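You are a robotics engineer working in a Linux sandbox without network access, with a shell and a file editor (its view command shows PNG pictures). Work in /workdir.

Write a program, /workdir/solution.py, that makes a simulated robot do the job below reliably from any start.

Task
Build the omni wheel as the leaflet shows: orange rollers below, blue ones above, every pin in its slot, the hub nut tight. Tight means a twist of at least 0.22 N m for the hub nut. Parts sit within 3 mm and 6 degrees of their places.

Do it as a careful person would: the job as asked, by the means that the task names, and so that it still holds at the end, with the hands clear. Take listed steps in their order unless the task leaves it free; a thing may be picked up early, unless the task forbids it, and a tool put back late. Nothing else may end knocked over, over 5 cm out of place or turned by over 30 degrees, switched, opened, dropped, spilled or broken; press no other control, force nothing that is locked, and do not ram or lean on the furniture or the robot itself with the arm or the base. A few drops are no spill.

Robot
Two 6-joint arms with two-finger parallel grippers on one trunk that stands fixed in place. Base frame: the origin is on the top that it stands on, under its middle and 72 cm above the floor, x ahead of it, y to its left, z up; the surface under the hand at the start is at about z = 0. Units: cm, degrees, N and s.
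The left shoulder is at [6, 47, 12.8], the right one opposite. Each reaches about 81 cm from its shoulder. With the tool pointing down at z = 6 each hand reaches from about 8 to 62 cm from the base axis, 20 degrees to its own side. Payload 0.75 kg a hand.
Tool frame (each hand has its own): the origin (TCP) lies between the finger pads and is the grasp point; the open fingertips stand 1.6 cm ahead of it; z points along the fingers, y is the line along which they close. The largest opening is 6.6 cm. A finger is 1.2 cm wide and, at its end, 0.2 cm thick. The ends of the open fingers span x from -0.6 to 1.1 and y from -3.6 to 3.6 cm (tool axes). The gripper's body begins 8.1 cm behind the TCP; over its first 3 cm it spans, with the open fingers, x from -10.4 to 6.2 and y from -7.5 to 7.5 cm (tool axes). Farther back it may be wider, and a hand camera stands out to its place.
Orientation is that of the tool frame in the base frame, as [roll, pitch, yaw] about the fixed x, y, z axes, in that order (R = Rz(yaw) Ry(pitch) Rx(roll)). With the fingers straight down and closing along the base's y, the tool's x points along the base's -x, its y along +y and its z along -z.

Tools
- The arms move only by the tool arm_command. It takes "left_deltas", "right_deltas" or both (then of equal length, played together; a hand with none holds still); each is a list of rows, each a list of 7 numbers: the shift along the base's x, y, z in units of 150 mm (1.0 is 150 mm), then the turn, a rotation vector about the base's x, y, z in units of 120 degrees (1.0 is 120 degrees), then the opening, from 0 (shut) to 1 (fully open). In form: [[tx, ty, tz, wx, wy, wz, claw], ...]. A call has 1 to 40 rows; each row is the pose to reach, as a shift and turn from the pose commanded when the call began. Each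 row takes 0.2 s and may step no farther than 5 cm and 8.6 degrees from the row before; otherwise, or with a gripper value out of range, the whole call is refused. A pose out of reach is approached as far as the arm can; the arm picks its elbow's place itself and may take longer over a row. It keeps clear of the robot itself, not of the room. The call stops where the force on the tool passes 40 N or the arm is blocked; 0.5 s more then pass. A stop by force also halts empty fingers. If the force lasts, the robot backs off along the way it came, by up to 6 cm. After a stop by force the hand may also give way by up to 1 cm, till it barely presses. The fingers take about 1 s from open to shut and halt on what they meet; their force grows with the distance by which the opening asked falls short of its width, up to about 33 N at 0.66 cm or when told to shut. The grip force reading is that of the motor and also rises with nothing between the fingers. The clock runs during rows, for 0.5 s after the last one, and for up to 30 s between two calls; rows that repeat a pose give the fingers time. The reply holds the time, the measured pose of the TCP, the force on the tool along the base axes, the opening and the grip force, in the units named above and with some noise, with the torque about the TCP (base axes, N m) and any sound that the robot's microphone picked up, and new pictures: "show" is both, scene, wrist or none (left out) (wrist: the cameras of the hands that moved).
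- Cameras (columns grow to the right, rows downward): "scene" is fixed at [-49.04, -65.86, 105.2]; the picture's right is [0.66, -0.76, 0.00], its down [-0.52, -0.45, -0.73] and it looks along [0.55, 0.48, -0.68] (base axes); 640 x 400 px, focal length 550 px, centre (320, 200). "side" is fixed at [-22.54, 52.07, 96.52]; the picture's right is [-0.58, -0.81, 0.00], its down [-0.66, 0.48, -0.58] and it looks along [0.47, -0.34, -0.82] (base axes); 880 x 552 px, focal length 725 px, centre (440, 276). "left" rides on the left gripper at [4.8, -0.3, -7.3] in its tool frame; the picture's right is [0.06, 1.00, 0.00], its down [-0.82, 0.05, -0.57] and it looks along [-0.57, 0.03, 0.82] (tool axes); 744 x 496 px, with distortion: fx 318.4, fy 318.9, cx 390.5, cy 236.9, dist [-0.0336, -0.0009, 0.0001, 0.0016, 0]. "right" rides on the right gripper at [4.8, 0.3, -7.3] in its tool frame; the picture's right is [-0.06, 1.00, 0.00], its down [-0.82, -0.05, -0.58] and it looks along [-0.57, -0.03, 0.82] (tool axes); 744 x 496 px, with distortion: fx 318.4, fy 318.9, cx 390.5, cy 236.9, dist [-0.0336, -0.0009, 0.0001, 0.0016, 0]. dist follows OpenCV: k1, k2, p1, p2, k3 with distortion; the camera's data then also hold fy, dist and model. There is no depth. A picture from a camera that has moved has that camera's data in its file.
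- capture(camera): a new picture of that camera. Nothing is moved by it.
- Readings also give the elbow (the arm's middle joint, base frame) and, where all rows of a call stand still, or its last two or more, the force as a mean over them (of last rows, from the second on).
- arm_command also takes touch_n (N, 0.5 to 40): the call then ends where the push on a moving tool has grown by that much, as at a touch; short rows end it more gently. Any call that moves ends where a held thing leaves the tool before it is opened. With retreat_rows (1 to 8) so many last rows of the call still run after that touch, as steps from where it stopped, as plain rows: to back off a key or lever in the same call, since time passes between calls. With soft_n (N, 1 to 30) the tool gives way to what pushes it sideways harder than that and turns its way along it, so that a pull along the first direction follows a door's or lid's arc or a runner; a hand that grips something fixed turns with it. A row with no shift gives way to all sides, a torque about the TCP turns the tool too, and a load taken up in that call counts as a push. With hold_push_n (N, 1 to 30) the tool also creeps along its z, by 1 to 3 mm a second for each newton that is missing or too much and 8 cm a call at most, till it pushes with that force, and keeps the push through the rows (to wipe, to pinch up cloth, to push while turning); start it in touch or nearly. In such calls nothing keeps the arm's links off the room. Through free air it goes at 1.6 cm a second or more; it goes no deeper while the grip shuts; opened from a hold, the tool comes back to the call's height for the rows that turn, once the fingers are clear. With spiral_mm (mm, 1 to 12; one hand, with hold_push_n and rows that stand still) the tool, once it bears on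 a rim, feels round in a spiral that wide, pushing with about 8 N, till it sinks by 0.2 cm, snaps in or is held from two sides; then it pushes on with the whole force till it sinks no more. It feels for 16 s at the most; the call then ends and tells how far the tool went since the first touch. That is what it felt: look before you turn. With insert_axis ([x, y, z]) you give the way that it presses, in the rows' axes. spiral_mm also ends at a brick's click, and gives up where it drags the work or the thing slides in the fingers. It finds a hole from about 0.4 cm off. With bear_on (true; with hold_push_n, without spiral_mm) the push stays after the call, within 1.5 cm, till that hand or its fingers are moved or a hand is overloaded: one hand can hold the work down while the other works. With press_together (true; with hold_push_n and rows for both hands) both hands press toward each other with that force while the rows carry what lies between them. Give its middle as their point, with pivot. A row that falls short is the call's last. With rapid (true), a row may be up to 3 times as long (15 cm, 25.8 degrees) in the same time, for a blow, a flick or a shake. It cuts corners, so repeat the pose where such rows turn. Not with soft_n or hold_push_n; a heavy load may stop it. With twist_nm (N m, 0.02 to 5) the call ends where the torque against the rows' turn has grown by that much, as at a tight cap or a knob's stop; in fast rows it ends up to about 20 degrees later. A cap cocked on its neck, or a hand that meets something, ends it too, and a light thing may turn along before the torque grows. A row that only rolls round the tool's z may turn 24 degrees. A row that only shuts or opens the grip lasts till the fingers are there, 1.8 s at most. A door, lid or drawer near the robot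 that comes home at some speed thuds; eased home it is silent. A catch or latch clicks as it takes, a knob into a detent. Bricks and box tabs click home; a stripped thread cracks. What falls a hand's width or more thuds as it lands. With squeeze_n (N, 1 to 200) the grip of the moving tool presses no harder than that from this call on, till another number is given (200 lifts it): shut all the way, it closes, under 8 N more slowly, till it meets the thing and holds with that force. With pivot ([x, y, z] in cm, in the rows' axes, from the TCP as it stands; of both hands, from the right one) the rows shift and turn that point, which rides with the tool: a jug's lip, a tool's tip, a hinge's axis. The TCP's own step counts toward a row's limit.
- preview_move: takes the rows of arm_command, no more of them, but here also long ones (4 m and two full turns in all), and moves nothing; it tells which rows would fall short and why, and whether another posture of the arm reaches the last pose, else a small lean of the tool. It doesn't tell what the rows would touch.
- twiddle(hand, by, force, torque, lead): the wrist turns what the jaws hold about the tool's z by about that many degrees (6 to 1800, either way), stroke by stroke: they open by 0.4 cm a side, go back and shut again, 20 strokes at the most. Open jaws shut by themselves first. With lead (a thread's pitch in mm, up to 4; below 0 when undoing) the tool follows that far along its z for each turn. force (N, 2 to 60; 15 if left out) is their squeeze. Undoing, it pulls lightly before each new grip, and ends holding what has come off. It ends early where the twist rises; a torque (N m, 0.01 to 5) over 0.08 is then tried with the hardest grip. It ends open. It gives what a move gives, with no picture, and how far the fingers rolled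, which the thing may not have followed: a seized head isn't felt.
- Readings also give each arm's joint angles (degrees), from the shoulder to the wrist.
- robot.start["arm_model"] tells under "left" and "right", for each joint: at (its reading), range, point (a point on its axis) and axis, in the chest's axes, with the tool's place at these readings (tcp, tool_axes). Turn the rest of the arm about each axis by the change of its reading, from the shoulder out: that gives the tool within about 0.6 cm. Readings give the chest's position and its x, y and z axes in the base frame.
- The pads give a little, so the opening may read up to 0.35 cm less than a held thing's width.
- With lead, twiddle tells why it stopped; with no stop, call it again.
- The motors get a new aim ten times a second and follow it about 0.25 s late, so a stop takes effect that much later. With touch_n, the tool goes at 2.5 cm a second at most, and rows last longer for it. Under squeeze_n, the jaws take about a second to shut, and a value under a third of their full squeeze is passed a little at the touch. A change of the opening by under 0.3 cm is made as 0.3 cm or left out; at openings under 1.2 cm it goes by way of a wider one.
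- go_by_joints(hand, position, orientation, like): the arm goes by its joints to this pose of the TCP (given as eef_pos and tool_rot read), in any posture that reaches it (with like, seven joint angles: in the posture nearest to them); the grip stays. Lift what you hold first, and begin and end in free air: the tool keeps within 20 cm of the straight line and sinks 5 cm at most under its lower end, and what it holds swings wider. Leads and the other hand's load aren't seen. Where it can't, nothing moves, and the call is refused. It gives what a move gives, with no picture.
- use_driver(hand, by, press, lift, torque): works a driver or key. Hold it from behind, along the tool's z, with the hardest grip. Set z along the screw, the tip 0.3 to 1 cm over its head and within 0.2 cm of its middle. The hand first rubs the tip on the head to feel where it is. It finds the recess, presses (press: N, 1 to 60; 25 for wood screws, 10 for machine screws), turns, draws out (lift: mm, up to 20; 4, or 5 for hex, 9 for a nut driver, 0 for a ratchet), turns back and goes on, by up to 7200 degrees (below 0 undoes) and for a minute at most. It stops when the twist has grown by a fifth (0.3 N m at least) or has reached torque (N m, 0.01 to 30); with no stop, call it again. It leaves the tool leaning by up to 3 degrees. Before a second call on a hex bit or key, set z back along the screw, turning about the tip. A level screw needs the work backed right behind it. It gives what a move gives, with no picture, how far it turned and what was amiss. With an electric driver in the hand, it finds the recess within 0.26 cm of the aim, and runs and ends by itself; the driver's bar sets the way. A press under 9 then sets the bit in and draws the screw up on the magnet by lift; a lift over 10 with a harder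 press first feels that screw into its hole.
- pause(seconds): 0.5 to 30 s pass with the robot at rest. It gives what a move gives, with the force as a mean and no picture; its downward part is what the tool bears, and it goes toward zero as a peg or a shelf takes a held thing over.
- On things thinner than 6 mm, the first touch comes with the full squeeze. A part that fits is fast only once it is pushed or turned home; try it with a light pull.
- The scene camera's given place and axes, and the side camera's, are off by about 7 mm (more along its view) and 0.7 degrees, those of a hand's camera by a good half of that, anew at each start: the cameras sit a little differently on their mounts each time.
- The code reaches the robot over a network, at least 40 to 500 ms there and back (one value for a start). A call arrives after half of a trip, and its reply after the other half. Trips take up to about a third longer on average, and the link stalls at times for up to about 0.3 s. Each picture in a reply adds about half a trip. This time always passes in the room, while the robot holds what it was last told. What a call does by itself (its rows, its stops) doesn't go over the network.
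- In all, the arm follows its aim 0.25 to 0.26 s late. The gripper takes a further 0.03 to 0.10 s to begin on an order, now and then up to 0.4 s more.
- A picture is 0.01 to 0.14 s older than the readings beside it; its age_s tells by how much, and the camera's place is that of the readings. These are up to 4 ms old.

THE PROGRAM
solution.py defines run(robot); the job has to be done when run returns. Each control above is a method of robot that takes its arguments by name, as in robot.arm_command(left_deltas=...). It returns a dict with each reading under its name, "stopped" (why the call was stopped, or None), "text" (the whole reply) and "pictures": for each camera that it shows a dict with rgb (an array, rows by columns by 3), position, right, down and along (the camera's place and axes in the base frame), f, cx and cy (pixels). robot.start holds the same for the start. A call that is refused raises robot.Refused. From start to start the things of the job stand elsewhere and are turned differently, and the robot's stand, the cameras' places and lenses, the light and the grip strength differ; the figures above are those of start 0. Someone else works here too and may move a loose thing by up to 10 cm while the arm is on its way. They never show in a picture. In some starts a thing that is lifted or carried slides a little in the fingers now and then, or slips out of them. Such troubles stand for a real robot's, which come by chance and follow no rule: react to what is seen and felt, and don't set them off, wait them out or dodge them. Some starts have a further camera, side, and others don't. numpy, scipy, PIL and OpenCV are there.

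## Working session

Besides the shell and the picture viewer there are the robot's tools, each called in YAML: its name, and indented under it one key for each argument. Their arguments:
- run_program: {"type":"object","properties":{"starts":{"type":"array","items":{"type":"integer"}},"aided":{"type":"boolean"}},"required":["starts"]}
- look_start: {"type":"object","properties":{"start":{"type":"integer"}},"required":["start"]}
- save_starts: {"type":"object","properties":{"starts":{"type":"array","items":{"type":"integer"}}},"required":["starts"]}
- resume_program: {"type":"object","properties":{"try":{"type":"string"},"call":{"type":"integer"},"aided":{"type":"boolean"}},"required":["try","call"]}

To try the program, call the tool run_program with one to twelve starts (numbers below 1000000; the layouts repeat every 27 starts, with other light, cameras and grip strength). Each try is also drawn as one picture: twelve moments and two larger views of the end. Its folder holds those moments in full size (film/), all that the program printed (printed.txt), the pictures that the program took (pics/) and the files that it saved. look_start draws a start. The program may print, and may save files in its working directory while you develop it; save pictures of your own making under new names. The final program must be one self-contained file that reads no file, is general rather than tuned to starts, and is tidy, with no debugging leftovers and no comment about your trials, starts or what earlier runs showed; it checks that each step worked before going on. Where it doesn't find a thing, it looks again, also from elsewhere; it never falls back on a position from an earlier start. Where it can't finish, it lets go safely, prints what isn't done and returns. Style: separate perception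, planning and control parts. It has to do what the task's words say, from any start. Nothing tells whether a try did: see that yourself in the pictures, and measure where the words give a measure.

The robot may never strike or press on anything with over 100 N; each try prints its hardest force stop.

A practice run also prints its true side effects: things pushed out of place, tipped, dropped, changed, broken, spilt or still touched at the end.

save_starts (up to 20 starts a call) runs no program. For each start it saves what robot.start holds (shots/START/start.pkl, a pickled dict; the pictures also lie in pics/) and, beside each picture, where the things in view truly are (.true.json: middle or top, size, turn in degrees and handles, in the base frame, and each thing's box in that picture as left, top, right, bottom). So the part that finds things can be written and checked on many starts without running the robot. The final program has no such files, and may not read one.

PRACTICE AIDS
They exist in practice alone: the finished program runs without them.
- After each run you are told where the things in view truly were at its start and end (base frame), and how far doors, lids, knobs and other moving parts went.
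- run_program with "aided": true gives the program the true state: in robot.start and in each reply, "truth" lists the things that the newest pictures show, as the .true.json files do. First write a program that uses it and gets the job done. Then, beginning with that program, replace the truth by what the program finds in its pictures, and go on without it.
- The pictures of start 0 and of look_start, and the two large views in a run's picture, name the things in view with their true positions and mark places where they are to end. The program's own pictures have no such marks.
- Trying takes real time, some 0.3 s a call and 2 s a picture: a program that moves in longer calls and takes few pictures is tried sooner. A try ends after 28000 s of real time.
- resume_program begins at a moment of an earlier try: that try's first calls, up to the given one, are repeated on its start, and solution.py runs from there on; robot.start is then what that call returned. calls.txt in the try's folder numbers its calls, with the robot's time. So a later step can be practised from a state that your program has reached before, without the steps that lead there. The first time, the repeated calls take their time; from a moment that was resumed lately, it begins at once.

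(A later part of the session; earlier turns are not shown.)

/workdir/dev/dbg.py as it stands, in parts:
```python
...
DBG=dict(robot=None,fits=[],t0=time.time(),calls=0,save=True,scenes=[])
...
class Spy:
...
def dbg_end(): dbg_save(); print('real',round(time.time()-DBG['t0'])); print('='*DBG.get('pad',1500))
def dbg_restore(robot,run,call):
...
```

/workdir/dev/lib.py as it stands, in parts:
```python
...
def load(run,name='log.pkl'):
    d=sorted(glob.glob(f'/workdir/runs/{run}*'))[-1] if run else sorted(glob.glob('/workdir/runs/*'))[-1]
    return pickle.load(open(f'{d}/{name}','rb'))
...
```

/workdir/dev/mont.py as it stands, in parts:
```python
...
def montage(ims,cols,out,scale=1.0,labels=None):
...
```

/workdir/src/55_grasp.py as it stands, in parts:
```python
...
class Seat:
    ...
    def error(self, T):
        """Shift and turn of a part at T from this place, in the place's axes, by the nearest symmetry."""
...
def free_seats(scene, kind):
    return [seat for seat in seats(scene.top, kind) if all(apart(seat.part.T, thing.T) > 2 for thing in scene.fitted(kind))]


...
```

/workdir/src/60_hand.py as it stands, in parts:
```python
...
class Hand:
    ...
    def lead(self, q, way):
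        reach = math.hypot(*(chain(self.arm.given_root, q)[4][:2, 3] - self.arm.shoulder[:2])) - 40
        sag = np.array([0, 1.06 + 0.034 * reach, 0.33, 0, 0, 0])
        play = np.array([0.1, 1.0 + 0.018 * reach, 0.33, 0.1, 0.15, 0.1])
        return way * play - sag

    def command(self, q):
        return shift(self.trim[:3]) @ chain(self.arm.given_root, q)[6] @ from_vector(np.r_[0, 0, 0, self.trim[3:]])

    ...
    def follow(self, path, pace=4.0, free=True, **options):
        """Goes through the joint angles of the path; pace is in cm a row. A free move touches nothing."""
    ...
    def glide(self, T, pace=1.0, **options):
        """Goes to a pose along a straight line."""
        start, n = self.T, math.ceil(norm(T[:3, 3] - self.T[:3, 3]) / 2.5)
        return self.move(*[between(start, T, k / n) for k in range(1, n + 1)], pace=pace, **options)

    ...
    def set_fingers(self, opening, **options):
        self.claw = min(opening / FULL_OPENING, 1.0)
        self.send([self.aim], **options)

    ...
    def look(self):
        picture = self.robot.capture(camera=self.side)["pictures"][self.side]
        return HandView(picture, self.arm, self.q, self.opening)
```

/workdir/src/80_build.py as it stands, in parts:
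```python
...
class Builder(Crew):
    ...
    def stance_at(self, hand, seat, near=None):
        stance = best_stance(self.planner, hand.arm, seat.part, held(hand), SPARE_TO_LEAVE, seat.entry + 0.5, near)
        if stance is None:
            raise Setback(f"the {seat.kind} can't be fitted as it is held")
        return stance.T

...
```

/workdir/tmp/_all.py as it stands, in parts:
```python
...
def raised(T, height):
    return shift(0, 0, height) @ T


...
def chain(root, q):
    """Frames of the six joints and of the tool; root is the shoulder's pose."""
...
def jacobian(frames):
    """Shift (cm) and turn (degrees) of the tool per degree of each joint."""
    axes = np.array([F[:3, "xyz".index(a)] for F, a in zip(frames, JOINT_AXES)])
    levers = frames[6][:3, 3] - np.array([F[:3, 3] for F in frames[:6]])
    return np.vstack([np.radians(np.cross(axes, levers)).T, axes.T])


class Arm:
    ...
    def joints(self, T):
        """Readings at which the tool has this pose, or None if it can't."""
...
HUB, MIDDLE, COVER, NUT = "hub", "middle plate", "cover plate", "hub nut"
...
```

```bash
cd /workdir && cat src/60_hand.py src/70_crew.py
```

```text
# ============================================================================
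# Control, part 1: one arm with its hand
# ============================================================================

HOP = np.array([-0.4, -0.9, -0.5, -0.4, 1.4, -0.4])   # exact moves all come in from this side of their goal


class Setback(Exception):
    """A step didn't work out; it may be tried again."""


class Missing(Setback):
    """A part isn't where it should be."""

    def __init__(self, text, part):
        super().__init__(text)
        self.part = part


def read_joints(reply, side, root):
    """Joint readings in this program's convention, sharpened by the finer reading of the tool's place."""
    mirror = -1 if side == "left" else 1
    q = np.delete(reply[f"{side}_joint angles"], 2) * (mirror, 1, 1, mirror, 1, mirror)
    frames = chain(root, q)
    J = jacobian(frames)[:3]
    return q + J.T @ np.linalg.solve(J @ J.T + 0.2 * np.eye(3), reply[f"{side}_eef_pos"] - frames[6][:3, 3])


class Hand:
    """Moves an arm by its joints. Each joint is led by as much as friction and weight hold it back."""

    def __init__(self, robot, arm):
        self.robot, self.arm, self.side = robot, arm, arm.side
        self.claw, self.load = 1.0, None   # the load is a thing placed in the tool frame
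        self.note(robot.start)
        self.lose_aim()

    @property
    def T(self):
        return self.arm.tool(self.q)

    def note(self, reply):
        self.reply = reply
        self.q = read_joints(reply, self.side, self.arm.given_root)
        self.opening = float(reply[f"{self.side}_opening"])

    def lose_aim(self):
        """After the robot has set its own aim: guess it, and learn the rest from the next free move."""
        self.way, self.trim, self.trim_known = np.zeros(6), np.zeros(6), False
        self.aim = self.command(self.q + self.lead(self.q, self.way))

    def lead(self, q, way):
        reach = math.hypot(*(chain(self.arm.given_root, q)[4][:2, 3] - self.arm.shoulder[:2])) - 40
        sag = np.array([0, 1.06 + 0.034 * reach, 0.33, 0, 0, 0])
        play = np.array([0.1, 1.0 + 0.018 * reach, 0.33, 0.1, 0.15, 0.1])
        return way * play - sag

    def command(self, q):
        return shift(self.trim[:3]) @ chain(self.arm.given_root, q)[6] @ from_vector(np.r_[0, 0, 0, self.trim[3:]])

    def send(self, poses, **options):
        """Plays the commanded poses, in as many rows and calls as they need; False if the robot stopped."""
        steps, last = [], self.aim
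        for T in poses:
            n = math.ceil(max(norm(T[:3, 3] - last[:3, 3]) / 4.6, norm(rotvec(inv(last) @ T)) / 8.0, 1))
            steps += [between(last, T, k / n) for k in range(1, n + 1)]
            last = T
        while steps:
            rows = []
            for T in steps[:40]:
                swing = rotvec(T @ inv(self.aim))
                if norm(swing) > 160:
                    break
                rows.append([*((T[:3, 3] - self.aim[:3, 3]) / 15), *(swing / 120), self.claw])
            self.note(self.robot.arm_command(**{f"{self.side}_deltas": np.array(rows).tolist()}, **options))
            self.aim, steps = steps[len(rows) - 1], steps[len(rows):]
            if self.reply["stopped"]:
                self.lose_aim()
                return False
        return True

    def follow(self, path, pace=4.0, free=True, **options):
        """Goes through the joint angles of the path; pace is in cm a row. A free move touches nothing."""
        aims, last = [], self.q
        for q in path:
            change = jacobian(chain(self.arm.given_root, (last + q) / 2)) @ (q - last)
            n = math.ceil(max(norm(change[:3]) / pace, norm(change[3:]) / min(7.5, 4 * pace), 1))
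            self.way = np.where(np.abs(q - last) > (0.15, 0.1, 0.1, 0.25, 0.25, 0.25), np.sign(q - last), self.way)
            if pace < 2:
                aims.append(last + self.lead(last, 0.8 * self.way))
            steps = [last + (q - last) * k / n for k in range(1, n + 1)]
            aims += [step + self.lead(step, self.way) for step in steps]
            last = q
        aims += [aims[-1], last + self.lead(last, 0.3 * self.way)]
        if not self.send([self.command(aim) for aim in aims], **options):
            return False
        if free:
            self.learn_trim(last)
        return True

    def learn_trim(self, goal):
        wanted, reached = (chain(self.arm.given_root, q)[6] for q in (goal, self.q))
        miss = np.r_[wanted[:3, 3] - reached[:3, 3], rotvec(inv(reached) @ wanted)]
        large = norm(miss[:3]) > 0.6 or norm(miss[3:]) > 1.5
        self.trim += miss * (1.0 if large or not self.trim_known else 0.4)
        self.trim_known = not large

    def move(self, *poses, pace=1.0, free=False, **options):
        """Goes straight through nearby poses of the tool."""
        path = [self.arm.joints(T) for T in poses]
        if any(q is None for q in path):
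            raise Setback("a pose is out of reach")
        return self.follow(path, pace, free, **options)

    def glide(self, T, pace=1.0, **options):
        """Goes to a pose along a straight line."""
        start, n = self.T, math.ceil(norm(T[:3, 3] - self.T[:3, 3]) / 2.5)
        return self.move(*[between(start, T, k / n) for k in range(1, n + 1)], pace=pace, **options)

    def settle(self, T, tolerance=0.08):
        """Comes to a pose in free air as exactly as the joints' friction allows."""
        q = self.arm.joints(T)
        if q is None:
            raise Setback("a pose is out of reach")
        for _ in range(4):
            self.follow([q + HOP, q], 1.0)
            if apart(self.T, T) < tolerance and abs(self.T[2, 3] - T[2, 3]) < 0.25:
                break
            tolerance *= 1.2

    def set_fingers(self, opening, **options):
        self.claw = min(opening / FULL_OPENING, 1.0)
        self.send([self.aim], **options)

    def relax(self, opening=None):
        """Takes the push out of the arm where it stands, and sets the fingers meanwhile."""
        self.claw = self.claw if opening is None else min(opening / FULL_OPENING, 1.0)
        self.send([self.command(self.q + self.lead(self.q, 0.3 * self.way))] * 3)

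    def look(self):
        picture = self.robot.capture(camera=self.side)["pictures"][self.side]
        return HandView(picture, self.arm, self.q, self.opening)
# ============================================================================
# Control, part 2: both hands at the table; looking round, taking and putting down
# ============================================================================

# Points of the table's left half to look at, with the eye's place (the right half is its mirror image).
SURVEY = [((9, 24), (16, 26)), ((28, 20), (22, 23)), ((48, 21), (27, 24))]
FURTHER = [((30, 3), (27, 10)), ((12, 7), (19, 12)), ((30, 50), (26, 44)), ((55, 38), (35, 38)), ((46, 6), (32, 14)),
           ((20, 30), (26, 32)), ((38, 28), (33, 30))]
HUB_LOOKS = [(-80, (9, 6)), (60, (12, -4)), (0, (3, 9)), (150, (7, 2))]
WHEEL_LOOKS = [(22, 0, (5, 0)), (28, -60, (8, 6)), (34, 50, (10, -4))]


class Crew:
    def __init__(self, robot):
        self.hands = []
        for side in ("left", "right"):
            shoulder = np.add(robot.start["chest position"], robot.start["arm_model"][side]["point"][1])
            tool = chain(shift(shoulder), read_joints(robot.start, side, shift(shoulder)))[6]
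            self.hands.append(Hand(robot, Arm(side, shoulder, inv(tool) @ View(robot.start["pictures"][side]).T)))
        self.scene = Scene()
        self.planner = Planner([hand.arm for hand in self.hands], self.scene)

    def hand_of(self, arm):
        return next(hand for hand in self.hands if hand.arm is arm)

    def travel(self, hand, goal, opening=None):
        """Goes to the joint angles by a clear way, with the other hand out of it."""
        for other in self.hands:
            if other is not hand:
                self.park(other)
        self.go(hand, goal, opening)

    def go(self, hand, goal, opening=None):
        for _ in range(3):
            path = None if goal is None else self.planner.route(hand.arm, hand.q, goal, max(opening or 0, hand.opening), hand.load)
            if path is None:
                raise Setback("there is no clear way")
            hand.claw = hand.claw if opening is None else min(opening / FULL_OPENING, 1.0)
            went = hand.follow(path)
            dbg('  go', hand.side, len(path), went, hand.T[:3, 3], 'miss', hand.T[:3, 3] - hand.arm.tool(goal)[:3, 3], hand.reply['stopped'])  #DBG
            self.check_load(hand)
            if went and hand.trim_known:
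                return
        raise Setback("the arm didn't get where it was sent")

    def park(self, hand):
        T = shift(26, hand.arm.shoulder[1], 22) @ turn("z", 180 * round(hand.q[5] / 400)) @ DOWN
        if apart(hand.T, T) > 8:
            self.go(hand, hand.arm.joints(T))

    @staticmethod
    def check_load(hand):
        if hand.load and hand.opening < 1.2:
            part, hand.load = hand.load.at(hand.T), None
            raise Missing(f"the {part.kind} slipped out of the fingers", part)

    # ---- looking ----

    def look_at(self, hand, target, height, bearing=0.0, offset=(0.0, 0.0)):
        self.travel(hand, viewpoint(self.planner, hand.arm, target, height, bearing, offset, hand.load))
        return hand.look()

    def overview(self, hand, target, eye):
        mirror = (1, np.sign(hand.arm.shoulder[1]))
        T = looking((*np.multiply(eye, mirror), 41), (*np.multiply(target, mirror), 0), np.array([-1.0, 0, 0]))
        self.travel(hand, hand.arm.joints(T), FULL_OPENING)
        return hand.look()

    def survey(self):
        """Calibrates both arms on the hub and finds everything on the table."""
        scene, views, mounts = self.scene, [], []
        for hand in self.hands:
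            views += [self.overview(hand, *spot) for spot in SURVEY]
            mount = next((m for view in views[-len(SURVEY):] if (m := find_mount(view)) is not None), hand.arm.given_mount)
            hand.arm.correct(np.r_[np.zeros(12), to_vector(inv(hand.arm.given_mount) @ mount)])
            mounts.append(mount)
        for view in views:
            view.place()
        scene.note_leaflet(views[len(SURVEY) - 1::len(SURVEY)])
        for view, kind in itertools.product(views, (HUB, COVER, MIDDLE)):
            scene.note(view, kind)
        self.search(HUB)
        if self.scene.missing(HUB):
            raise Setback("the hub isn't to be seen")
        close = [self.look_at(hand, scene.loose(HUB)[0].T[:3, 3], 25, *look) for hand in self.hands[::-1] for look in HUB_LOOKS]
        calibrate_on_parts(scene, views + close, self.planner.arms, mounts)
        scene.wheel = scene.loose(HUB)
        scene.note_leaflet(views[len(SURVEY) - 1::len(SURVEY)])
        for kind, view in itertools.product((*ROLLERS, NUT), views + close):
            scene.note(view, kind)
        for view in views:
            scene.note(view, RACK)
        for kind in STOCK:
            self.search(kind)
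        dbg_scene(self, views + close)  #DBG

    def search(self, kind, near=None, looks=None):
        """Looks round, beginning near a point, until no part of the kind is missing or the looks are used up."""
        spots = [(hand, *spot) for spots in (FURTHER, SURVEY) for hand in self.hands for spot in spots if not hand.load]
        if near is not None:
            spots.sort(key=lambda spot: norm(np.multiply(spot[1], (1, np.sign(spot[0].arm.shoulder[1]))) - near[:2]))
        for spot in spots[:looks]:
            if self.scene.missing(kind) <= 0:
                return
            view = self.overview(*spot)
            dbg('  search', kind, spot[0].side, spot[1])  #DBG
            for other in STOCK:
                if other == kind or other in SMALL:
                    self.scene.note(view, other)

    def find_wheel(self, hand):
        """Looks at the wheel from above, wherever it has got to."""
        for height, bearing, offset in WHEEL_LOOKS:
            q = viewpoint(self.planner, hand.arm, self.scene.top.T[:3, 3], height, bearing, offset, hand.load)
            if q is not None:
                self.travel(hand, q)
                view = hand.look()
                load = [hand.load.at(view.tool @ hand.load.T)] if hand.load else []
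                if self.scene.refit_wheel(view, load, 200) or self.scene.refind_wheel(view, load):
                    return view
        raise Setback("the wheel isn't to be seen")

    # ---- taking and putting down ----

    def reach_for(self, hand, part, hold):
        """Looks at a part from close by and puts the open fingers round it; returns the tool pose that was aimed at."""
        def stance(near=None):
            found = best_stance(self.planner, hand.arm, part, hold, SPARE_TO_TAKE, LIFT, near)
            if found is None:
                raise Setback(f"the {part.kind} can't be taken as planned")
            return found.T

        T = stance()
        for _ in range(4):
            self.travel(hand, hand.arm.joints(backed(T, LOOK_BACK)), hold.width + SPARE_TO_TAKE)
            view = hand.look()
            if not (self.scene.refit_wheel(view) if part in self.scene.wheel else self.scene.refit(view, part)):
                raise Missing(f"the {part.kind} isn't where it was", part)
            before, T = T, stance(T)
            if norm(T[:3, 3] - before[:3, 3]) < 1.2 and norm(rotvec(inv(before) @ T)) < 12:
                break
        hand.settle(backed(T, 2.2), 0.15)
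        hand.move(T, pace=0.7)
        dbg('  at grip', to_vector(inv(T) @ hand.T), 'tilt', tilt(T))  #DBG
        return T

    def grip(self, hand, part, hold):
        T = self.reach_for(hand, part, hold)
        if norm(hand.T[:3, 3] - T[:3, 3]) < 0.45:
            hand.set_fingers(0)
        dbg('  gripped', hand.opening, hand.reply[hand.side + '_grasp_force'])  #DBG
        if not -0.45 < hand.opening - hold.width < 0.25:
            self.let_go(hand, hold.width + SPARE_TO_TAKE)
            raise Setback(f"the fingers didn't get hold of the {part.kind}")
        in_tool = inv(hand.T) @ T @ hold.T
        in_tool[1, 3] = 0.0
        return in_tool

    def take(self, hand, part, hold):
        hand.load = part.at(self.grip(hand, part, hold))
        self.scene.things.remove(part)
        hand.glide(raised(hand.T, LIFT), 1.5)
        self.check_load(hand)

    def let_go(self, hand, opening):
        """Opens the fingers and backs off along them."""
        hand.relax(opening)
        T, hand.load = hand.T, None
        hand.move(*[backed(T, d) for d in (1.5, 2.5, LOOK_BACK) if hand.arm.joints(backed(T, d)) is not None], pace=1.5)

    def put_down(self, hand, spots):
        """Lays the load on the table, on the first of the spots that the hand can get to."""
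        refit_load(hand.look(), hand.load)
        for spot in spots:
            part = hand.load.at(spot)
            stance = best_stance(self.planner, hand.arm, part, held(hand), SPARE_TO_TAKE, LIFT)
            if stance and stance.cost < 12:
                self.travel(hand, hand.arm.joints(raised(stance.T, LIFT)))
                hand.glide(raised(stance.T, -0.4), 0.7)
                self.let_go(hand, hand.opening + SPARE_TO_TAKE)
                self.scene.things.append(part)
                return
        raise Setback("there is no room to put a part down")


def held(hand):
    return Hold(hand.load.T, hand.opening + 0.1, 0.0, True)
```

```bash
cd /workdir && cat src/80_build.py dev/dbg.py dev/x_nut.py dev/x_roll.py dev/lib.py dev/syn.py dev/build.sh dev/brief.sh; cat runs/017_start21/printed.txt | head -60; tail -20 runs/017_start21/calls.txt
```

```text
# ============================================================================
# Control, part 3: building the wheel
# ============================================================================

ORDER = (ORANGE, MIDDLE, BLUE, COVER, NUT)
PRESS = 0.5   # the soft arm is aimed this far beyond a seat, to push with a few newtons
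CATCH = {MIDDLE: 4.1, COVER: 1.73}   # heights over their seats at which the plates meet the hexagon that guides them


class Builder(Crew):
    def build(self, order=ORDER):
        setbacks = 0
        while kinds := [kind for kind in order if len(self.scene.fitted(kind)) < STOCK[kind]]:
            dbg_scene(self)  #DBG
            try:
                self.add(kinds[0])
            except Setback as setback:
                dbg('SETBACK', setback.args[0])  #DBG
                setbacks += 1
                if setbacks > 6:
                    raise
                self.recover(setback)

    def recover(self, setback):
        for hand in self.hands:
            if hand.load:
                self.put_down(hand, free_spots(self.planner, hand.load, hand.T[:2, 3]))
        if isinstance(setback, Missing):
            if setback.part in self.scene.wheel:
                self.find_wheel(self.nearer_hand())
            else:
                self.scene.things = self.scene.others(setback.part)
                self.search(setback.part.kind, setback.part.T[:3, 3], 3)

    def nearer_hand(self):
        return min(self.hands, key=lambda hand: norm(hand.arm.shoulder - self.scene.top.T[:3, 3]))

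    def add(self, kind):
        """Carries a part of the kind to the wheel, or a stage of the way."""
        if not self.scene.loose(kind):
            self.search(kind)
        if not self.scene.loose(kind):
            raise Setback(f"no {kind} is to be seen")
        carry = plan_carry(self.planner, self.scene.loose(kind), free_seats(self.scene, kind))
        if carry is None:
            raise Setback(f"no hand can take the {kind}")
        dbg('CARRY', kind, carry.part.T[:3, 3], carry.arm.side, 'lean', tilt(carry.hold.T), 'cost', carry.cost, 'seat' if carry.seat else carry.spot[:3, 3], carry.seat and carry.seat.part.T[:3, 3])  #DBG
        hand = self.hand_of(carry.arm)
        if carry.seat and kind in PLATES and not self.rollers_lie_right(hand):
            raise Setback("a roller has left its slots")
        self.take(hand, carry.part, carry.hold)
        if carry.seat is None:
            self.put_down(hand, [carry.spot, *free_spots(self.planner, carry.part, carry.spot[:2, 3])])
        else:
            self.fit(hand, carry.seat)

    # ---- checking ----

    def lies_right(self, view, part, seat):
        """Measures a part at its seat, and enters it as fitted or as loose."""
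        scene = self.scene
        seen = scene.refit(view, part)
        error = seat.error(part.T)
        dbg('  RESULT', seen, error)  #DBG
        if seat.kind in ROLLERS:
            right = seen and pin_miss(error) < 0.33 and error[2] < 0.6
        else:
            right = seen and error[2] < 0.25 and norm(error[3:5]) < 2 and abs(error[5]) < 6
        scene.wheel = [thing for thing in scene.wheel if thing is not part]
        if right:
            if seat.kind in PLATES:
                scene.move_wheel(shift(part.T[:3, 3] - seat.part.T[:3, 3]) @ scene.top.T)
            part.T = seat.part.T
            scene.wheel.append(part)
        elif not seen:
            scene.things.remove(part)
        return right

    def rollers_lie_right(self, hand):
        view = self.find_wheel(hand)
        kind = ORANGE if self.scene.top.kind == HUB else BLUE
        places = seats(self.scene.top, kind)
        return all([self.lies_right(view, roller, min(places, key=lambda seat: apart(seat.part.T, roller.T)))
                    for roller in self.scene.fitted(kind)])

    # ---- fitting ----

    def measure(self, hand, least=100):
        """Measures the load and the wheel in one picture; False if the wheel doesn't show where it was."""
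        view = hand.look()
        self.check_load(hand)
        if not refit_load(view, hand.load):
            raise Setback(f"the {hand.load.kind} doesn't show in the fingers")
        return self.scene.refit_wheel(view, [hand.load.at(view.tool @ hand.load.T)], least)

    def stance_at(self, hand, seat, near=None):
        stance = best_stance(self.planner, hand.arm, seat.part, held(hand), SPARE_TO_LEAVE, seat.entry + 0.5, near)
        if stance is None:
            raise Setback(f"the {seat.kind} can't be fitted as it is held")
        return stance.T

    def size_up(self, hand, seat):
        """Brings the load to where the camera sees the wheel past it; returns the tool's pose for the seat."""
        for _ in range(3):
            T = self.stance_at(hand, seat, hand.T)
            if seat.kind in PLATES:
                places = [shift(side * T[:3, 1] * (1, 1, 0)) @ raised(T, seat.entry + 1) for side in (14, -14, 11, -11)]
                places.sort(key=lambda place: norm(place[:3, 3] - hand.arm.shoulder))
            else:
                places = [raised(T, height) for height in (7, 5, 3.5, seat.entry + 0.5)]
            goals = [q for place in places if (q := hand.arm.joints(place)) is not None and strain(q) < 8]
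            self.travel(hand, next((q for q in goals if self.planner.clearance(hand.arm, q, hand.opening, hand.load) > 0.3), None))
            if self.measure(hand):
                return self.stance_at(hand, seat, T)
            self.find_wheel(hand)
        raise Setback("the wheel doesn't show")

    def fit(self, hand, seat):
        T = self.size_up(hand, seat)
        if seat.kind in PLATES:
            self.travel(hand, hand.arm.joints(raised(T, seat.entry + 0.5)))
        lower = self.lower_plate if seat.kind in PLATES else self.lower_roller
        for _ in range(5):
            T = self.hover(hand, seat, T)
            if lower(hand, seat, T):
                break
            hand.glide(raised(hand.T, seat.entry + 0.3 - seat.error(hand.T @ hand.load.T)[2]))
        else:
            raise Setback(f"the {seat.kind} doesn't go into its place")
        part = seat.part
        self.let_go(hand, hand.opening + 0.1 + SPARE_TO_LEAVE)
        self.scene.things.append(part)
        view = hand.look()
        if seat.kind in ROLLERS:
            self.scene.refit_wheel(view)
        if not self.lies_right(view, part, seat):
            raise Setback(f"the {seat.kind} doesn't lie right")

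    def hover(self, hand, seat, T):
        """Holds the load exactly over its seat; returns the tool's pose for the seat."""
        for _ in range(4):
            hand.settle(raised(T, seat.entry))
            self.measure(hand, 1000 if seat.kind == MIDDLE else 100)
            T = self.stance_at(hand, seat, T)
            error = seat.error(hand.T @ hand.load.T)
            dbg('  hover error', error, 'tilt', tilt(T))  #DBG
            if norm(error[:2]) < 0.14 and norm(error[3:]) < 2.5:
                break
        return T

    def lower_roller(self, hand, seat, T):
        """Presses a roller gently home; False unless both pins are then in or over their slots."""
        hand.glide(raised(T, -PRESS), 0.6)
        self.measure(hand)
        error = seat.error(hand.T @ hand.load.T)
        dbg('  down error', error)  #DBG
        return error[2] < 0.5 and pin_miss(error) < 0.22

    def lower_plate(self, hand, seat, T):
        """Presses a plate gently home, swaying it where it catches; False if it stays too high."""
        for gate in (CATCH[seat.kind] - 0.8, 0.0):
            aim = raised(T, gate - PRESS)
            for sway in (0, 0.15, 0.3):
                if sway:
                    hand.move(*swaying(aim, (aim @ hand.load.T)[:3, 3], sway), pace=0.7)
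                else:
                    hand.glide(aim, 0.6)
                height = seat.error(hand.T @ hand.load.T)[2]
                dbg('  gate', gate, sway, seat.error(hand.T @ hand.load.T))  #DBG
                if height < gate + 0.22:
                    break
            if height > gate + 0.35:
                return False
        return True


def pin_miss(error):
    """How far to the side of its slot the worse pin of a roller is."""
    return abs(error[1]) + 2.1 * abs(math.radians(error[5]))


def swaying(T, middle, size):
    """Poses round a pose, shifted sideways by the size and turned a little about the upright through a point."""
    return [shift(middle + (x * size, y * size, 0)) @ turn("z", 12 * size * twist) @ shift(-middle) @ T
            for x, y, twist in ((1, 0, 1), (0, 1, -1), (-1, 0, 1), (0, -1, -1), (0, 0, 0))]
import pickle, time, io
np.set_printoptions(suppress=True,linewidth=220,precision=2)
DBG=dict(robot=None,fits=[],t0=time.time(),calls=0,save=True,scenes=[])
def dbg(*a):
    if a[0]=="  go" and a[3] and norm(a[6])<0.45: return
    r=DBG['robot']
    print(f"[{DBG['calls']} {DBG.get('time',0):.0f}]",*[round(float(x),2) if isinstance(x,float) else x for x in a])
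def pack_view(v):
    return dict(jpg=cv2.imencode('.jpg',v.rgb,[cv2.IMWRITE_JPEG_QUALITY,97,cv2.IMWRITE_JPEG_SAMPLING_FACTOR,cv2.IMWRITE_JPEG_SAMPLING_FACTOR_444])[1],f=v.f,centre=v.centre,dist=v.dist,T=v.T,q=v.q,opening=v.opening,side=v.arm.side,tool=v.tool,shoulder=v.arm.shoulder,mount=v.arm.given_mount,errors=v.arm.errors)
def dbg_fit(tag,view,found,prior,others):
    if not hasattr(view,'packed'): view.packed=pack_view(view)
    e=to_vector(inv(prior.T)@found.T)
    dbg(f"   #{len(DBG['fits'])}",tag,found.kind[:6],f"sup {found.support:.2f} n {found.count} moved",e)
    DBG['fits'].append(dict(tag=tag,view=view.packed,kind=found.kind,T=found.T,prior=prior.T,support=found.support,count=found.count,others=[(o.kind,o.T) for o in others],truth=DBG.get('truth'),call=DBG['calls']))
def dbg_state(crew):
    return dict(things=[(t.kind,t.T,t.support,t.count) for t in crew.scene.things],wheel=[crew.scene.things.index(t) for t in crew.scene.wheel],call=DBG['calls'],
        hands=[dict(side=h.side,shoulder=h.arm.shoulder,mount=h.arm.given_mount,errors=h.arm.errors,aim=h.aim,trim=h.trim.copy(),way=h.way,claw=h.claw,trim_known=h.trim_known,q=h.q,load=h.load and (h.load.kind,h.load.T)) for h in crew.hands])
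def dbg_scene(crew,views=()):
    DBG['scenes'].append(dict(dbg_state(crew),views=[pack_view(v) for v in views]))
    if views: dbg('scene',{k[:3]:len(crew.scene.loose(k)) for k in SHAPES})
def dbg_save(): pickle.dump(dict(fits=DBG['fits'],scenes=DBG['scenes'],truth0=DBG.get('truth0')),open('log.pkl','wb'))
class Spy:
    def __init__(self,robot): self._r=robot; self.start=robot.start; self.Refused=robot.Refused; DBG['robot']=robot; DBG['truth0']=robot.start.get('truth')
    def __getattr__(self,name):
        f=getattr(self._r,name)
        def g(**k):
            r=f(**k); DBG['calls']+=1
            if 'time_s' in r: DBG['time']=r['time_s']
            if r.get('truth'): DBG['truth']=r['truth']
            if r.get('stopped'): dbg('   STOPPED',name,r['stopped'])
            return r
        return g
def dbg_end(): dbg_save(); print('real',round(time.time()-DBG['t0'])); print('='*DBG.get('pad',1500))
def dbg_restore(robot,run,call):
    import glob
    L=pickle.load(open(sorted(glob.glob(f'/workdir/runs/{run}*'))[-1]+'/log.pkl','rb')); d=[s for s in L['scenes'] if s['call']==call][-1]
    crew=Builder.__new__(Builder); crew.hands=[]; DBG['calls']=call
    crew.scene=sc=Scene(); sc.things=[Thing(k,T,None,s,c) for k,T,s,c in d['things']]; sc.wheel=[sc.things[i] for i in d['wheel']]
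    for h in d['hands']:
        a=Arm(h['side'],h['shoulder'],h['mount']); a.correct(h['errors']); H=Hand.__new__(Hand); H.robot,H.arm,H.side=robot,a,a.side; H.note(robot.start)
        H.aim,H.trim,H.way,H.claw,H.trim_known=h['aim'],h['trim'],h['way'],h['claw'],h['trim_known']; H.load=h['load'] and Thing(*h['load']); crew.hands.append(H)
    crew.planner=Planner([h.arm for h in crew.hands],sc)
    return crew
def run(robot):
    robot=Spy(robot); DBG['pad']=0
    try:
        crew=dbg_restore(robot,'016_start21',334); sc=crew.scene; hand=crew.hands[1]; seat=free_seats(sc,NUT)[0]; s=hand.side
        T=crew.stance_at(hand,seat,hand.T)
        def rep(tag):
            r=hand.reply; print(tag,'err',seat.error(hand.T@hand.load.T)[:5],'spin %.0f'%hand.q[5],'F',np.array(r[s+'_ft_force']),'M',np.array(r[s+'_wrist_torque']),'open',r[s+'_opening'])
        rep('hover')
        hand.glide(raised(T,0.8),0.5); rep('down'); crew.measure(hand); rep('seen')
        for k in range(2):
            r=robot.twiddle(hand=s,by=360,lead=1.5); hand.note(r); print('\n'.join(l for l in r['text'].split('\n') if not l.startswith(('left_','right_','chest'))))
            rep('twiddled'); v=hand.look(); nut=Thing(NUT,hand.T@hand.load.T); sc.refit_wheel(v,[nut]); sc.refit(v,nut); print('nut',seat.error(nut.T)[:5])
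    finally: dbg_end()
def run(robot):
    robot=Spy(robot)
    try:
        crew=Builder(robot); crew.survey(); crew.build(ORDER[:4]); dbg_scene(crew); dbg('BEFORE NUT')
        for _ in range(3):
            carry=plan_carry(crew.planner,crew.scene.loose(NUT),free_seats(crew.scene,NUT)); hand=crew.hand_of(carry.arm)
            crew.take(hand,carry.part,carry.hold)
            if carry.seat: break
            crew.put_down(hand,[carry.spot])
        T=crew.size_up(hand,carry.seat); T=crew.hover(hand,carry.seat,T); dbg_scene(crew); dbg('HOVERING')
    except Setback as e: print('GAVE UP',e)
    finally: dbg_end()
import glob, pickle, sys, os, json, time
sys.path.insert(0,'/workdir/dev')
from mont import montage
_src=''.join(open(f).read()+'\n\n' for f in sorted(glob.glob('/workdir/src/[0-9]*.py'))+['/workdir/dev/dbg.py'])
open('/workdir/tmp/_all.py','w').write(_src)
exec(compile(_src,'/workdir/tmp/_all.py','exec'))
np.set_printoptions(suppress=True,linewidth=200,precision=2)
def overlay(view,items,scale=3,gam=0.7,crop=True,flip=True,pad=15,occl=True):
    im=(255*(view.rgb[...,::-1]/255.)**gam).astype(np.uint8)
    im=cv2.resize(im,None,fx=scale,fy=scale,interpolation=cv2.INTER_CUBIC); allp=[]
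    for k,it in enumerate(items):
        shape,T=it.shape,it.T; others=[o for o in items if o is not it] if occl else ()
        p,t=visible_edges(view,shape,T,others)
        if not len(p): continue
        uv=(view.pixels(apply(T,p))[0]+0.5)*scale-0.5; allp.append(uv)
        for u in uv: cv2.circle(im,(int(u[0]*16),int(u[1]*16)),int(16*max(0.6,scale/3)),[(0,0,255),(0,255,0),(255,0,255),(255,255,0)][k%4],-1,cv2.LINE_AA,4)
    if crop and allp:
        a=np.vstack(allp); lo=np.maximum(a.min(0)-pad*scale,0).astype(int); hi=(a.max(0)+pad*scale).astype(int)
        im=im[lo[1]:hi[1],lo[0]:hi[0]]
    return np.ascontiguousarray(im[::-1,::-1] if flip else im)
def load(run,name='log.pkl'):
    d=sorted(glob.glob(f'/workdir/runs/{run}*'))[-1] if run else sorted(glob.glob('/workdir/runs/*'))[-1]
    return pickle.load(open(f'{d}/{name}','rb'))
def load8(run):
    d=pickle.load(open(f'/workdir/runs/{run}/log.pkl','rb')); arms={}; V=[]
    for l in d['log']:
        if l['name']=='scene': v=View(l['pic'])
        else:
            arms.setdefault(l['side'],Arm(l['side'],l['shoulder'],l['mount'])); v=HandView(l['pic'],arms[l['side']],l['q'],l['opening'])
        v.name=l['name']; V.append(v)
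    return arms,V,d['truth']
def tpose(t): return shift(*t['centre'][:2],t['foot_top_z'][0])@turn('z',t['yaw'])
def cal8(run):
    arms,V,truth=load8(run)
    for a,e in zip(arms.values(),pickle.load(open('/workdir/tmp/cal008.pkl','rb'))[run]): a.correct(e)
    for v in V:
        if v.name!='scene': v.place()
    return arms,V,truth
def flat_img(v,frame,low,high,scale):
    x,y=(np.arange(a,b,1/scale) for a,b in zip(low,high)); g=apply(frame,np.stack(np.meshgrid(x,y,[0.]),-1).reshape(-1,3))
    im=v.sample(v.rgb,v.pixels(g)[0]).reshape(len(y),len(x),3)[...,::-1].copy(); return im

def unpack_view(d,arm=None):
    if arm is None: arm=Arm(d['side'],d['shoulder'],d['mount']); arm.correct(d['errors'])
    T=d['T']; pic=dict(rgb=cv2.imdecode(d['jpg'],1),f=d['f'][0],fy=d['f'][1],cx=d['centre'][0],cy=d['centre'][1],dist=d['dist'],right=T[:3,0],down=T[:3,1],along=T[:3,2],position=T[:3,3])
    return HandView(pic,arm,d['q'],d['opening'])
def unpack_scene(d):
    sc=Scene(); sc.things=[Thing(k,T,None,s,c) for k,T,s,c in d['things']]; sc.wheel=[sc.things[i] for i in d['wheel']]; arms=[]
    for h in d['hands']: a=Arm(h['side'],h['shoulder'],h['mount']); a.correct(h['errors']); arms.append(a)
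    return sc,arms
def show_fits(run,idx,out='/workdir/tmp/a.png',cols=3,scale=1.0,crop=False,prior=False):
    L=load(run) if isinstance(run,str) else run; ims=[]; labs=[]
    for i in idx:
        f=L['fits'][i]; v=unpack_view(f['view']); v.blockers+=[Thing(k,T) for k,T in f['others']]
        ims.append(overlay(v,[Thing(f['kind'],f['T'])]+([Thing(f['kind'],f['prior'])] if prior else []),scale,crop=crop,occl=False)); labs.append(f"#{i} {f['tag']} {f['support']:.2f}")
    montage(ims,cols,out,1.0,labs)
from lib import *
FURN=pickle.load(open('/workdir/tmp/furn.pkl','rb'))
def truth_of(n):
    out={}
    for f in glob.glob(f'/workdir/shots/{n}/pics/*.true.json'):
        d=json.load(open(f))
        for t in (d if isinstance(d,list) else d['things']): out[(t['name'],*t['centre'])]=t
    return list(out.values())
def synth(n,rollers=True):
    furn,sh=FURN[n]; sc=Scene(); sc.things=[Thing(k,T) for k,T in furn if k==LEAFLET]
    for k,T in furn:
        if k==RACK and 28<T[0,3]<36: sc.things.append(Thing(k,level(shift(0,0,-T[2,3])@T)))
    for t in truth_of(n):
        kind={'wheel hub':HUB,'roller':ORANGE}.get(t['name'],t['name'])
        if kind==ORANGE:
            if rollers: sc.things.append(Thing(kind,shift(*t['centre'])@turn('z',t['yaw'])))
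        else: sc.things.append(Thing(kind,tpose(t)))
    sc.wheel=sc.loose(HUB)
    arms=[Arm(s,p,shift(4.8,0,-7.3)) for s,p in zip(('left','right'),sh)]
    return sc,Planner(arms,sc)
#!/bin/bash
# usage: build.sh [dev files, comma separated] -> solution.py ; without any: the final program
cd /workdir
python3 - "$1" <<'PY'
import glob,sys
dev=sys.argv[1]
files=sorted(glob.glob('src/[0-9]*.py'))+(['dev/dbg.py']+dev.split(',') if dev else [])
text='\n\n\n'.join(open(f).read().strip('\n') for f in files)+'\n'
if not dev: text=''.join(l for l in text.splitlines(True) if not l.rstrip().endswith('#DBG'))
open('solution.py','w').write(text)
PY
python3 -c "import ast;ast.parse(open('/workdir/solution.py').read())"
#!/bin/bash
# compact story of a run
python3 - "$@" <<'PY'
import sys,glob,re
for run in sys.argv[1:]:
  for d in sorted(glob.glob(f'/workdir/runs/{run}*')):
    out=[];cur=''
    for l in open(d+'/printed.txt'):
        l=l.rstrip()
        m=re.match(r'\[(\d+) (\d+)\] CARRY (\w+) \w+ \[(.*?)\] (\w+) lean (\S+) cost (\S+) (\w*)',l)
        if m:
            out.append(cur); p=[round(float(x)) for x in m[4].split()[:2]]
            cur=f"{m[1]}:{m[3][:3]}{p}{m[5][0]} c{float(m[7]):.0f}{'' if m[8]=='seat' else ' relay'} "
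        elif 'hover error' in l: cur+='h'
        elif 'down error' in l: cur+='d'
        elif ' gate ' in l: cur+='g'
        elif 'RESULT' in l: cur+='+' if 'True' in l else '?'
        elif ' search ' in l: cur+='s'
        elif '  go ' in l: cur+='~'
        elif re.search('SETBACK|STOPPED|GAVE|Error|NUT|HOVER|^real|scene|refind|[Nn]ot done|[Dd]one',l): cur+=' <'+l[:110]+'> '
    print(d.split('/')[-1],' | '.join(out+[cur]))
PY
hover err [-0.03 -0.03  1.96 -0.41 -0.5 ] spin -11 F [1.3 1.2 0.1] M [-0.09  0.    0.  ] open 3.84
down err [-0.03 -0.    1.13 -0.07  0.04] spin -11 F [ -6.4 -10.4  -2.9] M [ 0.26 -0.03 -0.02] open 3.84
[336 696]    #0 load hub nu sup 0.63 n 159 moved [ 0.03 -0.02 -0.03 -0.33 -0.34  0.  ]
[336 696]    #1 wheel cover  sup 0.70 n 316 moved [-0.03  0.02 -0.01 -0.03  0.35  0.06]
seen err [ 0.01 -0.01  1.11 -0.03 -0.78] spin -11 F [ -6.4 -10.4  -2.9] M [ 0.26 -0.03 -0.02] open 3.84
time_s: 736.6
fingers rolled: 360.0
strokes: 5
twiddled err [-0.01 -0.06  0.57  0.31 -1.06] spin -14 F [-1.6 -1.1 -0.5] M [ 0.07 -0.08  0.  ] open 5.92
[338 737]    #2 wheel cover  sup 0.22 n 323 moved [-0.11  0.03 -0.28  1.06  0.59 -2.43]
[338 737]    #3 refit hub nu sup 0.59 n 167 moved [-0.11  0.09  0.11  0.81  1.43  0.  ]
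nut [-0.15 -0.08  0.68 -0.2   0.5 ]
time_s: 817.9
fingers rolled: 360.0
strokes: 6
twiddled err [ 0.36  0.01 -0.49  2.45 -1.45] spin 77 F [-1.8 -2.5  1.9] M [0.08 0.01 0.  ] open 6.56
[340 818]    #4 wheel cover  sup 0.22 n 383 moved [ 0.17  0.16 -0.01 -0.03 -0.43 -1.2 ]
[340 818]    #5 refit hub nu sup 0.41 n 98 moved [-0.21  0.02  0.22 -0.35 -6.88 -0.06]
nut [ 0.36  0.01 -0.49  2.45 -1.45]
real 564

321 672.4 s arm_command
322 673.7 s arm_command
323 676.2 s arm_command
324 676.5 s capture
325 680.2 s arm_command
326 680.4 s capture
327 682.7 s arm_command
328 684.9 s arm_command
329 686.0 s arm_command
330 688.4 s arm_command
331 690.8 s arm_command
332 691.0 s capture
333 694.0 s arm_command
334 694.2 s capture
335 696.3 s arm_command
336 696.5 s capture
337 736.6 s twiddle
338 736.8 s capture
339 817.9 s twiddle
340 818.1 s capture
```

```bash
cd /workdir && ls runs/017_start21 runs/017_start21/pics | tail -40; tail -5 runs/017_start21/calls.txt; ls pics tmp | head -60; cat dev/mont.py
```

```text
runs/017_start21:
calls.txt
film
film.png
log.pkl
pics
printed.txt
solution.py

runs/017_start21/pics:
377_right.json
377_right.png
379_right.json
379_right.png
382_right.json
382_right.png
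385_right.json
385_right.png
336 696.5 s capture
337 736.6 s twiddle
338 736.8 s capture
339 817.9 s twiddle
340 818.1 s capture
pics:

tmp:
006_start0.jpg
006_start2.jpg
006_start7.jpg
_all.py
a.jpg
a.png
b.jpg
b.png
c.png
cal008.pkl
cov.jpg
d.png
fits006.pkl
furn.pkl
hub.jpg
mid.jpg
nut.jpg
o1
poses.pkl
racks.jpg
rol.jpg
side0.jpg
side18.jpg
side9.jpg
truth.pkl
import cv2,numpy as np,sys
def montage(ims,cols,out,scale=1.0,labels=None):
    o=[]
    for i,im in enumerate(ims):
        im=cv2.resize(im,None,fx=scale,fy=scale,interpolation=cv2.INTER_AREA if scale<1 else cv2.INTER_CUBIC) if scale!=1 else im.copy()
        if labels: cv2.putText(im,str(labels[i]),(4,16),0,0.55,(0,255,255),1,cv2.LINE_AA)
        o.append(im)
    h=max(i.shape[0] for i in o); w=max(i.shape[1] for i in o)
    o=[cv2.copyMakeBorder(i,0,h-i.shape[0],0,w-i.shape[1],0) for i in o]
    while len(o)%cols: o.append(np.zeros_like(o[0]))
    cv2.imwrite(out,np.vstack([np.hstack(o[i:i+cols]) for i in range(0,len(o),cols)]))
```

```bash
cd /workdir && python3 -c "
import sys; sys.path.insert(0,'dev')
from mont import *
import glob
f=sorted(glob.glob('runs/017_start21/pics/*.png'))
montage([cv2.imread(x)[::-1,::-1] for x in f],2,'tmp/a.png',1.0,f)
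"
```

```text
(no output)
```

View /workdir/tmp/a.png

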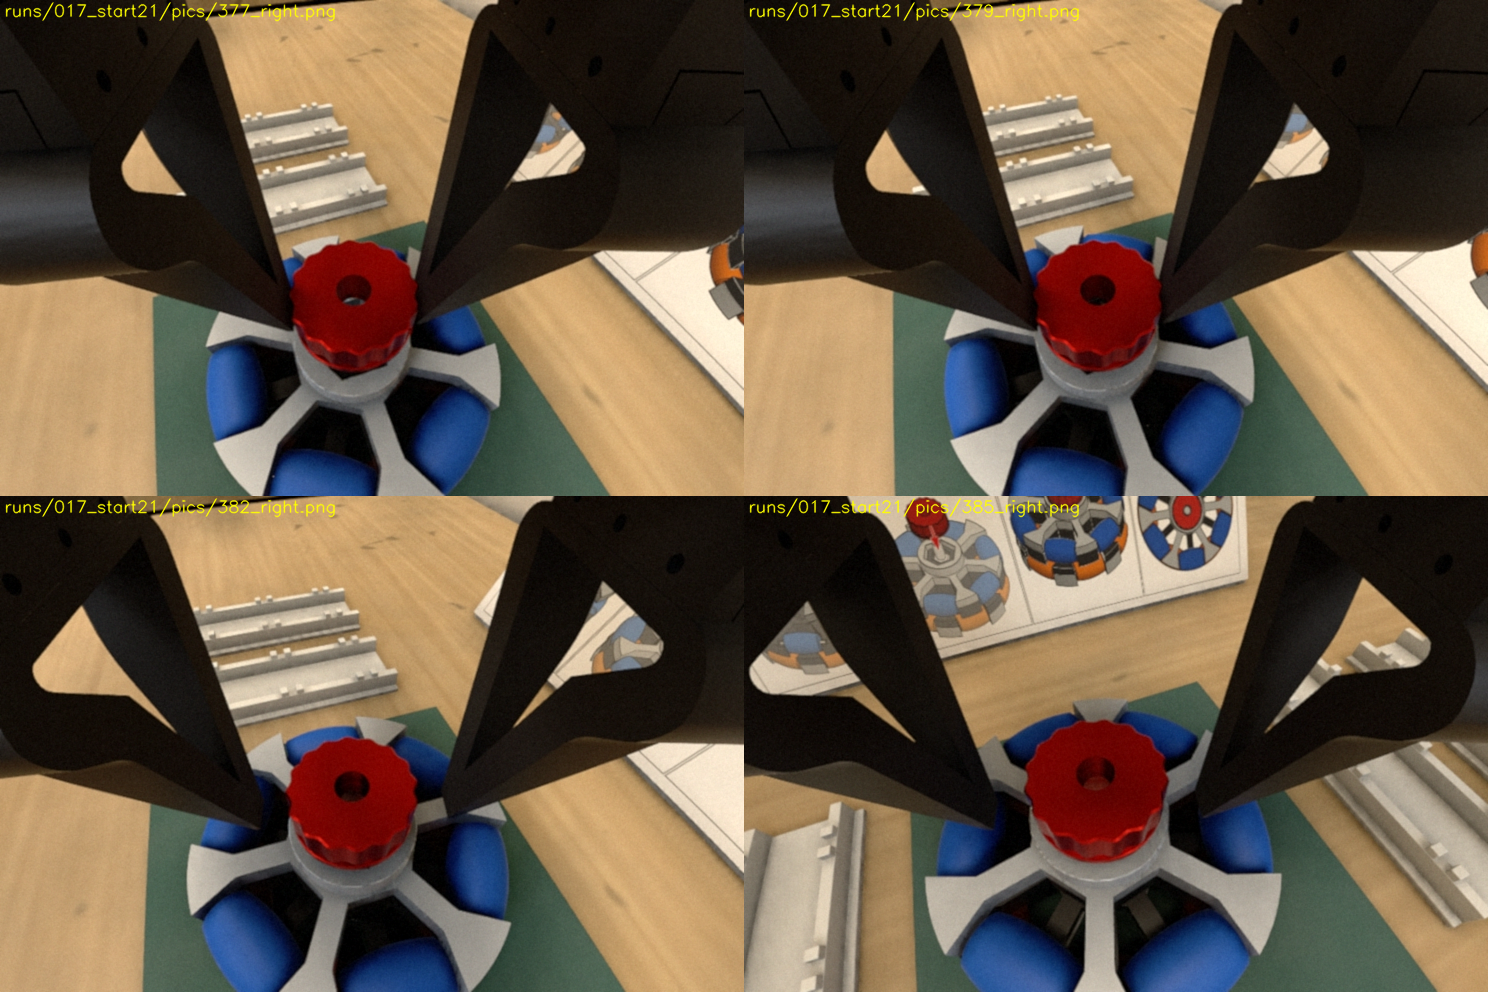

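```bash
cd /workdir && cat > dev/x_nut2.py <<'EOF'
KP=np.array([43,265,227,78,37,10.4])
def run(robot):
    robot=Spy(robot); DBG['pad']=0
    try:
        crew=dbg_restore(robot,'016_start21',334); sc=crew.scene; hand=crew.hands[1]; seat=free_seats(sc,NUT)[0]; s=hand.side; arm=hand.arm
        T=crew.stance_at(hand,seat,hand.T); inhand=hand.load.T.copy()
        def tau():
            r=hand.reply; J=jacobian(chain(arm.given_root,hand.q)); J=np.vstack([np.degrees(J[:3])/100,J[3:]])
            return J.T@np.r_[r[s+'_ft_force'],r[s+'_wrist_torque']]
        def rep(tag,aim=None):
            r=hand.reply; print(tag,'err',seat.error(hand.T@inhand)[:5],'spin %.0f'%hand.q[5],'F',np.array(r[s+'_ft_force']),'M',np.array(r[s+'_wrist_torque']),'open',r[s+'_opening'],'tau',tau(),'' if aim is None else aim-hand.q)
        def truth():
            hand.look(); t={x['name']:x for x in DBG.get('truth',[])}
            print('    truth',[(k,t[k]['centre'],t[k]['yaw']) for k in ('hub nut','wheel hub','cover plate') if k in t])
        def pushed(q,F):
            J=jacobian(chain(arm.root,q+arm.zeros)); return q+hand.lead(q,np.array([0,1,0,0,0,0]))+np.degrees(np.degrees(J[2])/100*-F/KP)
        def send(qs,**o):
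            return hand.send([hand.command(q) for q in qs],**o)
        rep('hover'); print(inhand); truth()
        hand.glide(raised(T,0.8),0.5); rep('down'); truth()
        q=arm.joints(raised(T,1.1))
        for F in (3,6,10,15,5):
            a=pushed(q,F); send([a]*3); rep(f'push {F}',a)
        truth()
        F=5
        for k in range(6):
            while hand.q[5]<150:
                h=seat.error(hand.T@inhand)[2]; q=arm.joints(raised(T,h-0.05)); q0=hand.q[5]; q1=min(q0+80,155)
                qs=[pushed(np.r_[q[:5],x],F) for x in np.linspace(q0,q1,12)[1:]]
                send(qs); rep('stroke',qs[-1])
                if abs(hand.reply[s+'_wrist_torque'][2])>0.12: break
            truth()
            if abs(hand.reply[s+'_wrist_torque'][2])>0.12: break
            h=seat.error(hand.T@inhand)[2]; q=arm.joints(raised(T,h)); q[5]=hand.q[5]
            send([q+hand.lead(q,np.zeros(6))]*2); hand.set_fingers(5.0); rep('opened')
            q2=np.r_[q[:5],-150]; hand.follow([q2],free=False); rep('back'); hand.set_fingers(0); rep('shut')
        for F in (10,15):
            h=seat.error(hand.T@inhand)[2]; q=arm.joints(raised(T,h)); q0=hand.q[5]
            qs=[pushed(np.r_[q[:5],x],F) for x in np.linspace(q0,q0+10,6)]
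            send(qs); rep(f'tight {F}',qs[-1]); truth()
    finally: dbg_end()
EOF
dev/build.sh dev/x_nut2.py
```

```text
(no output)
```

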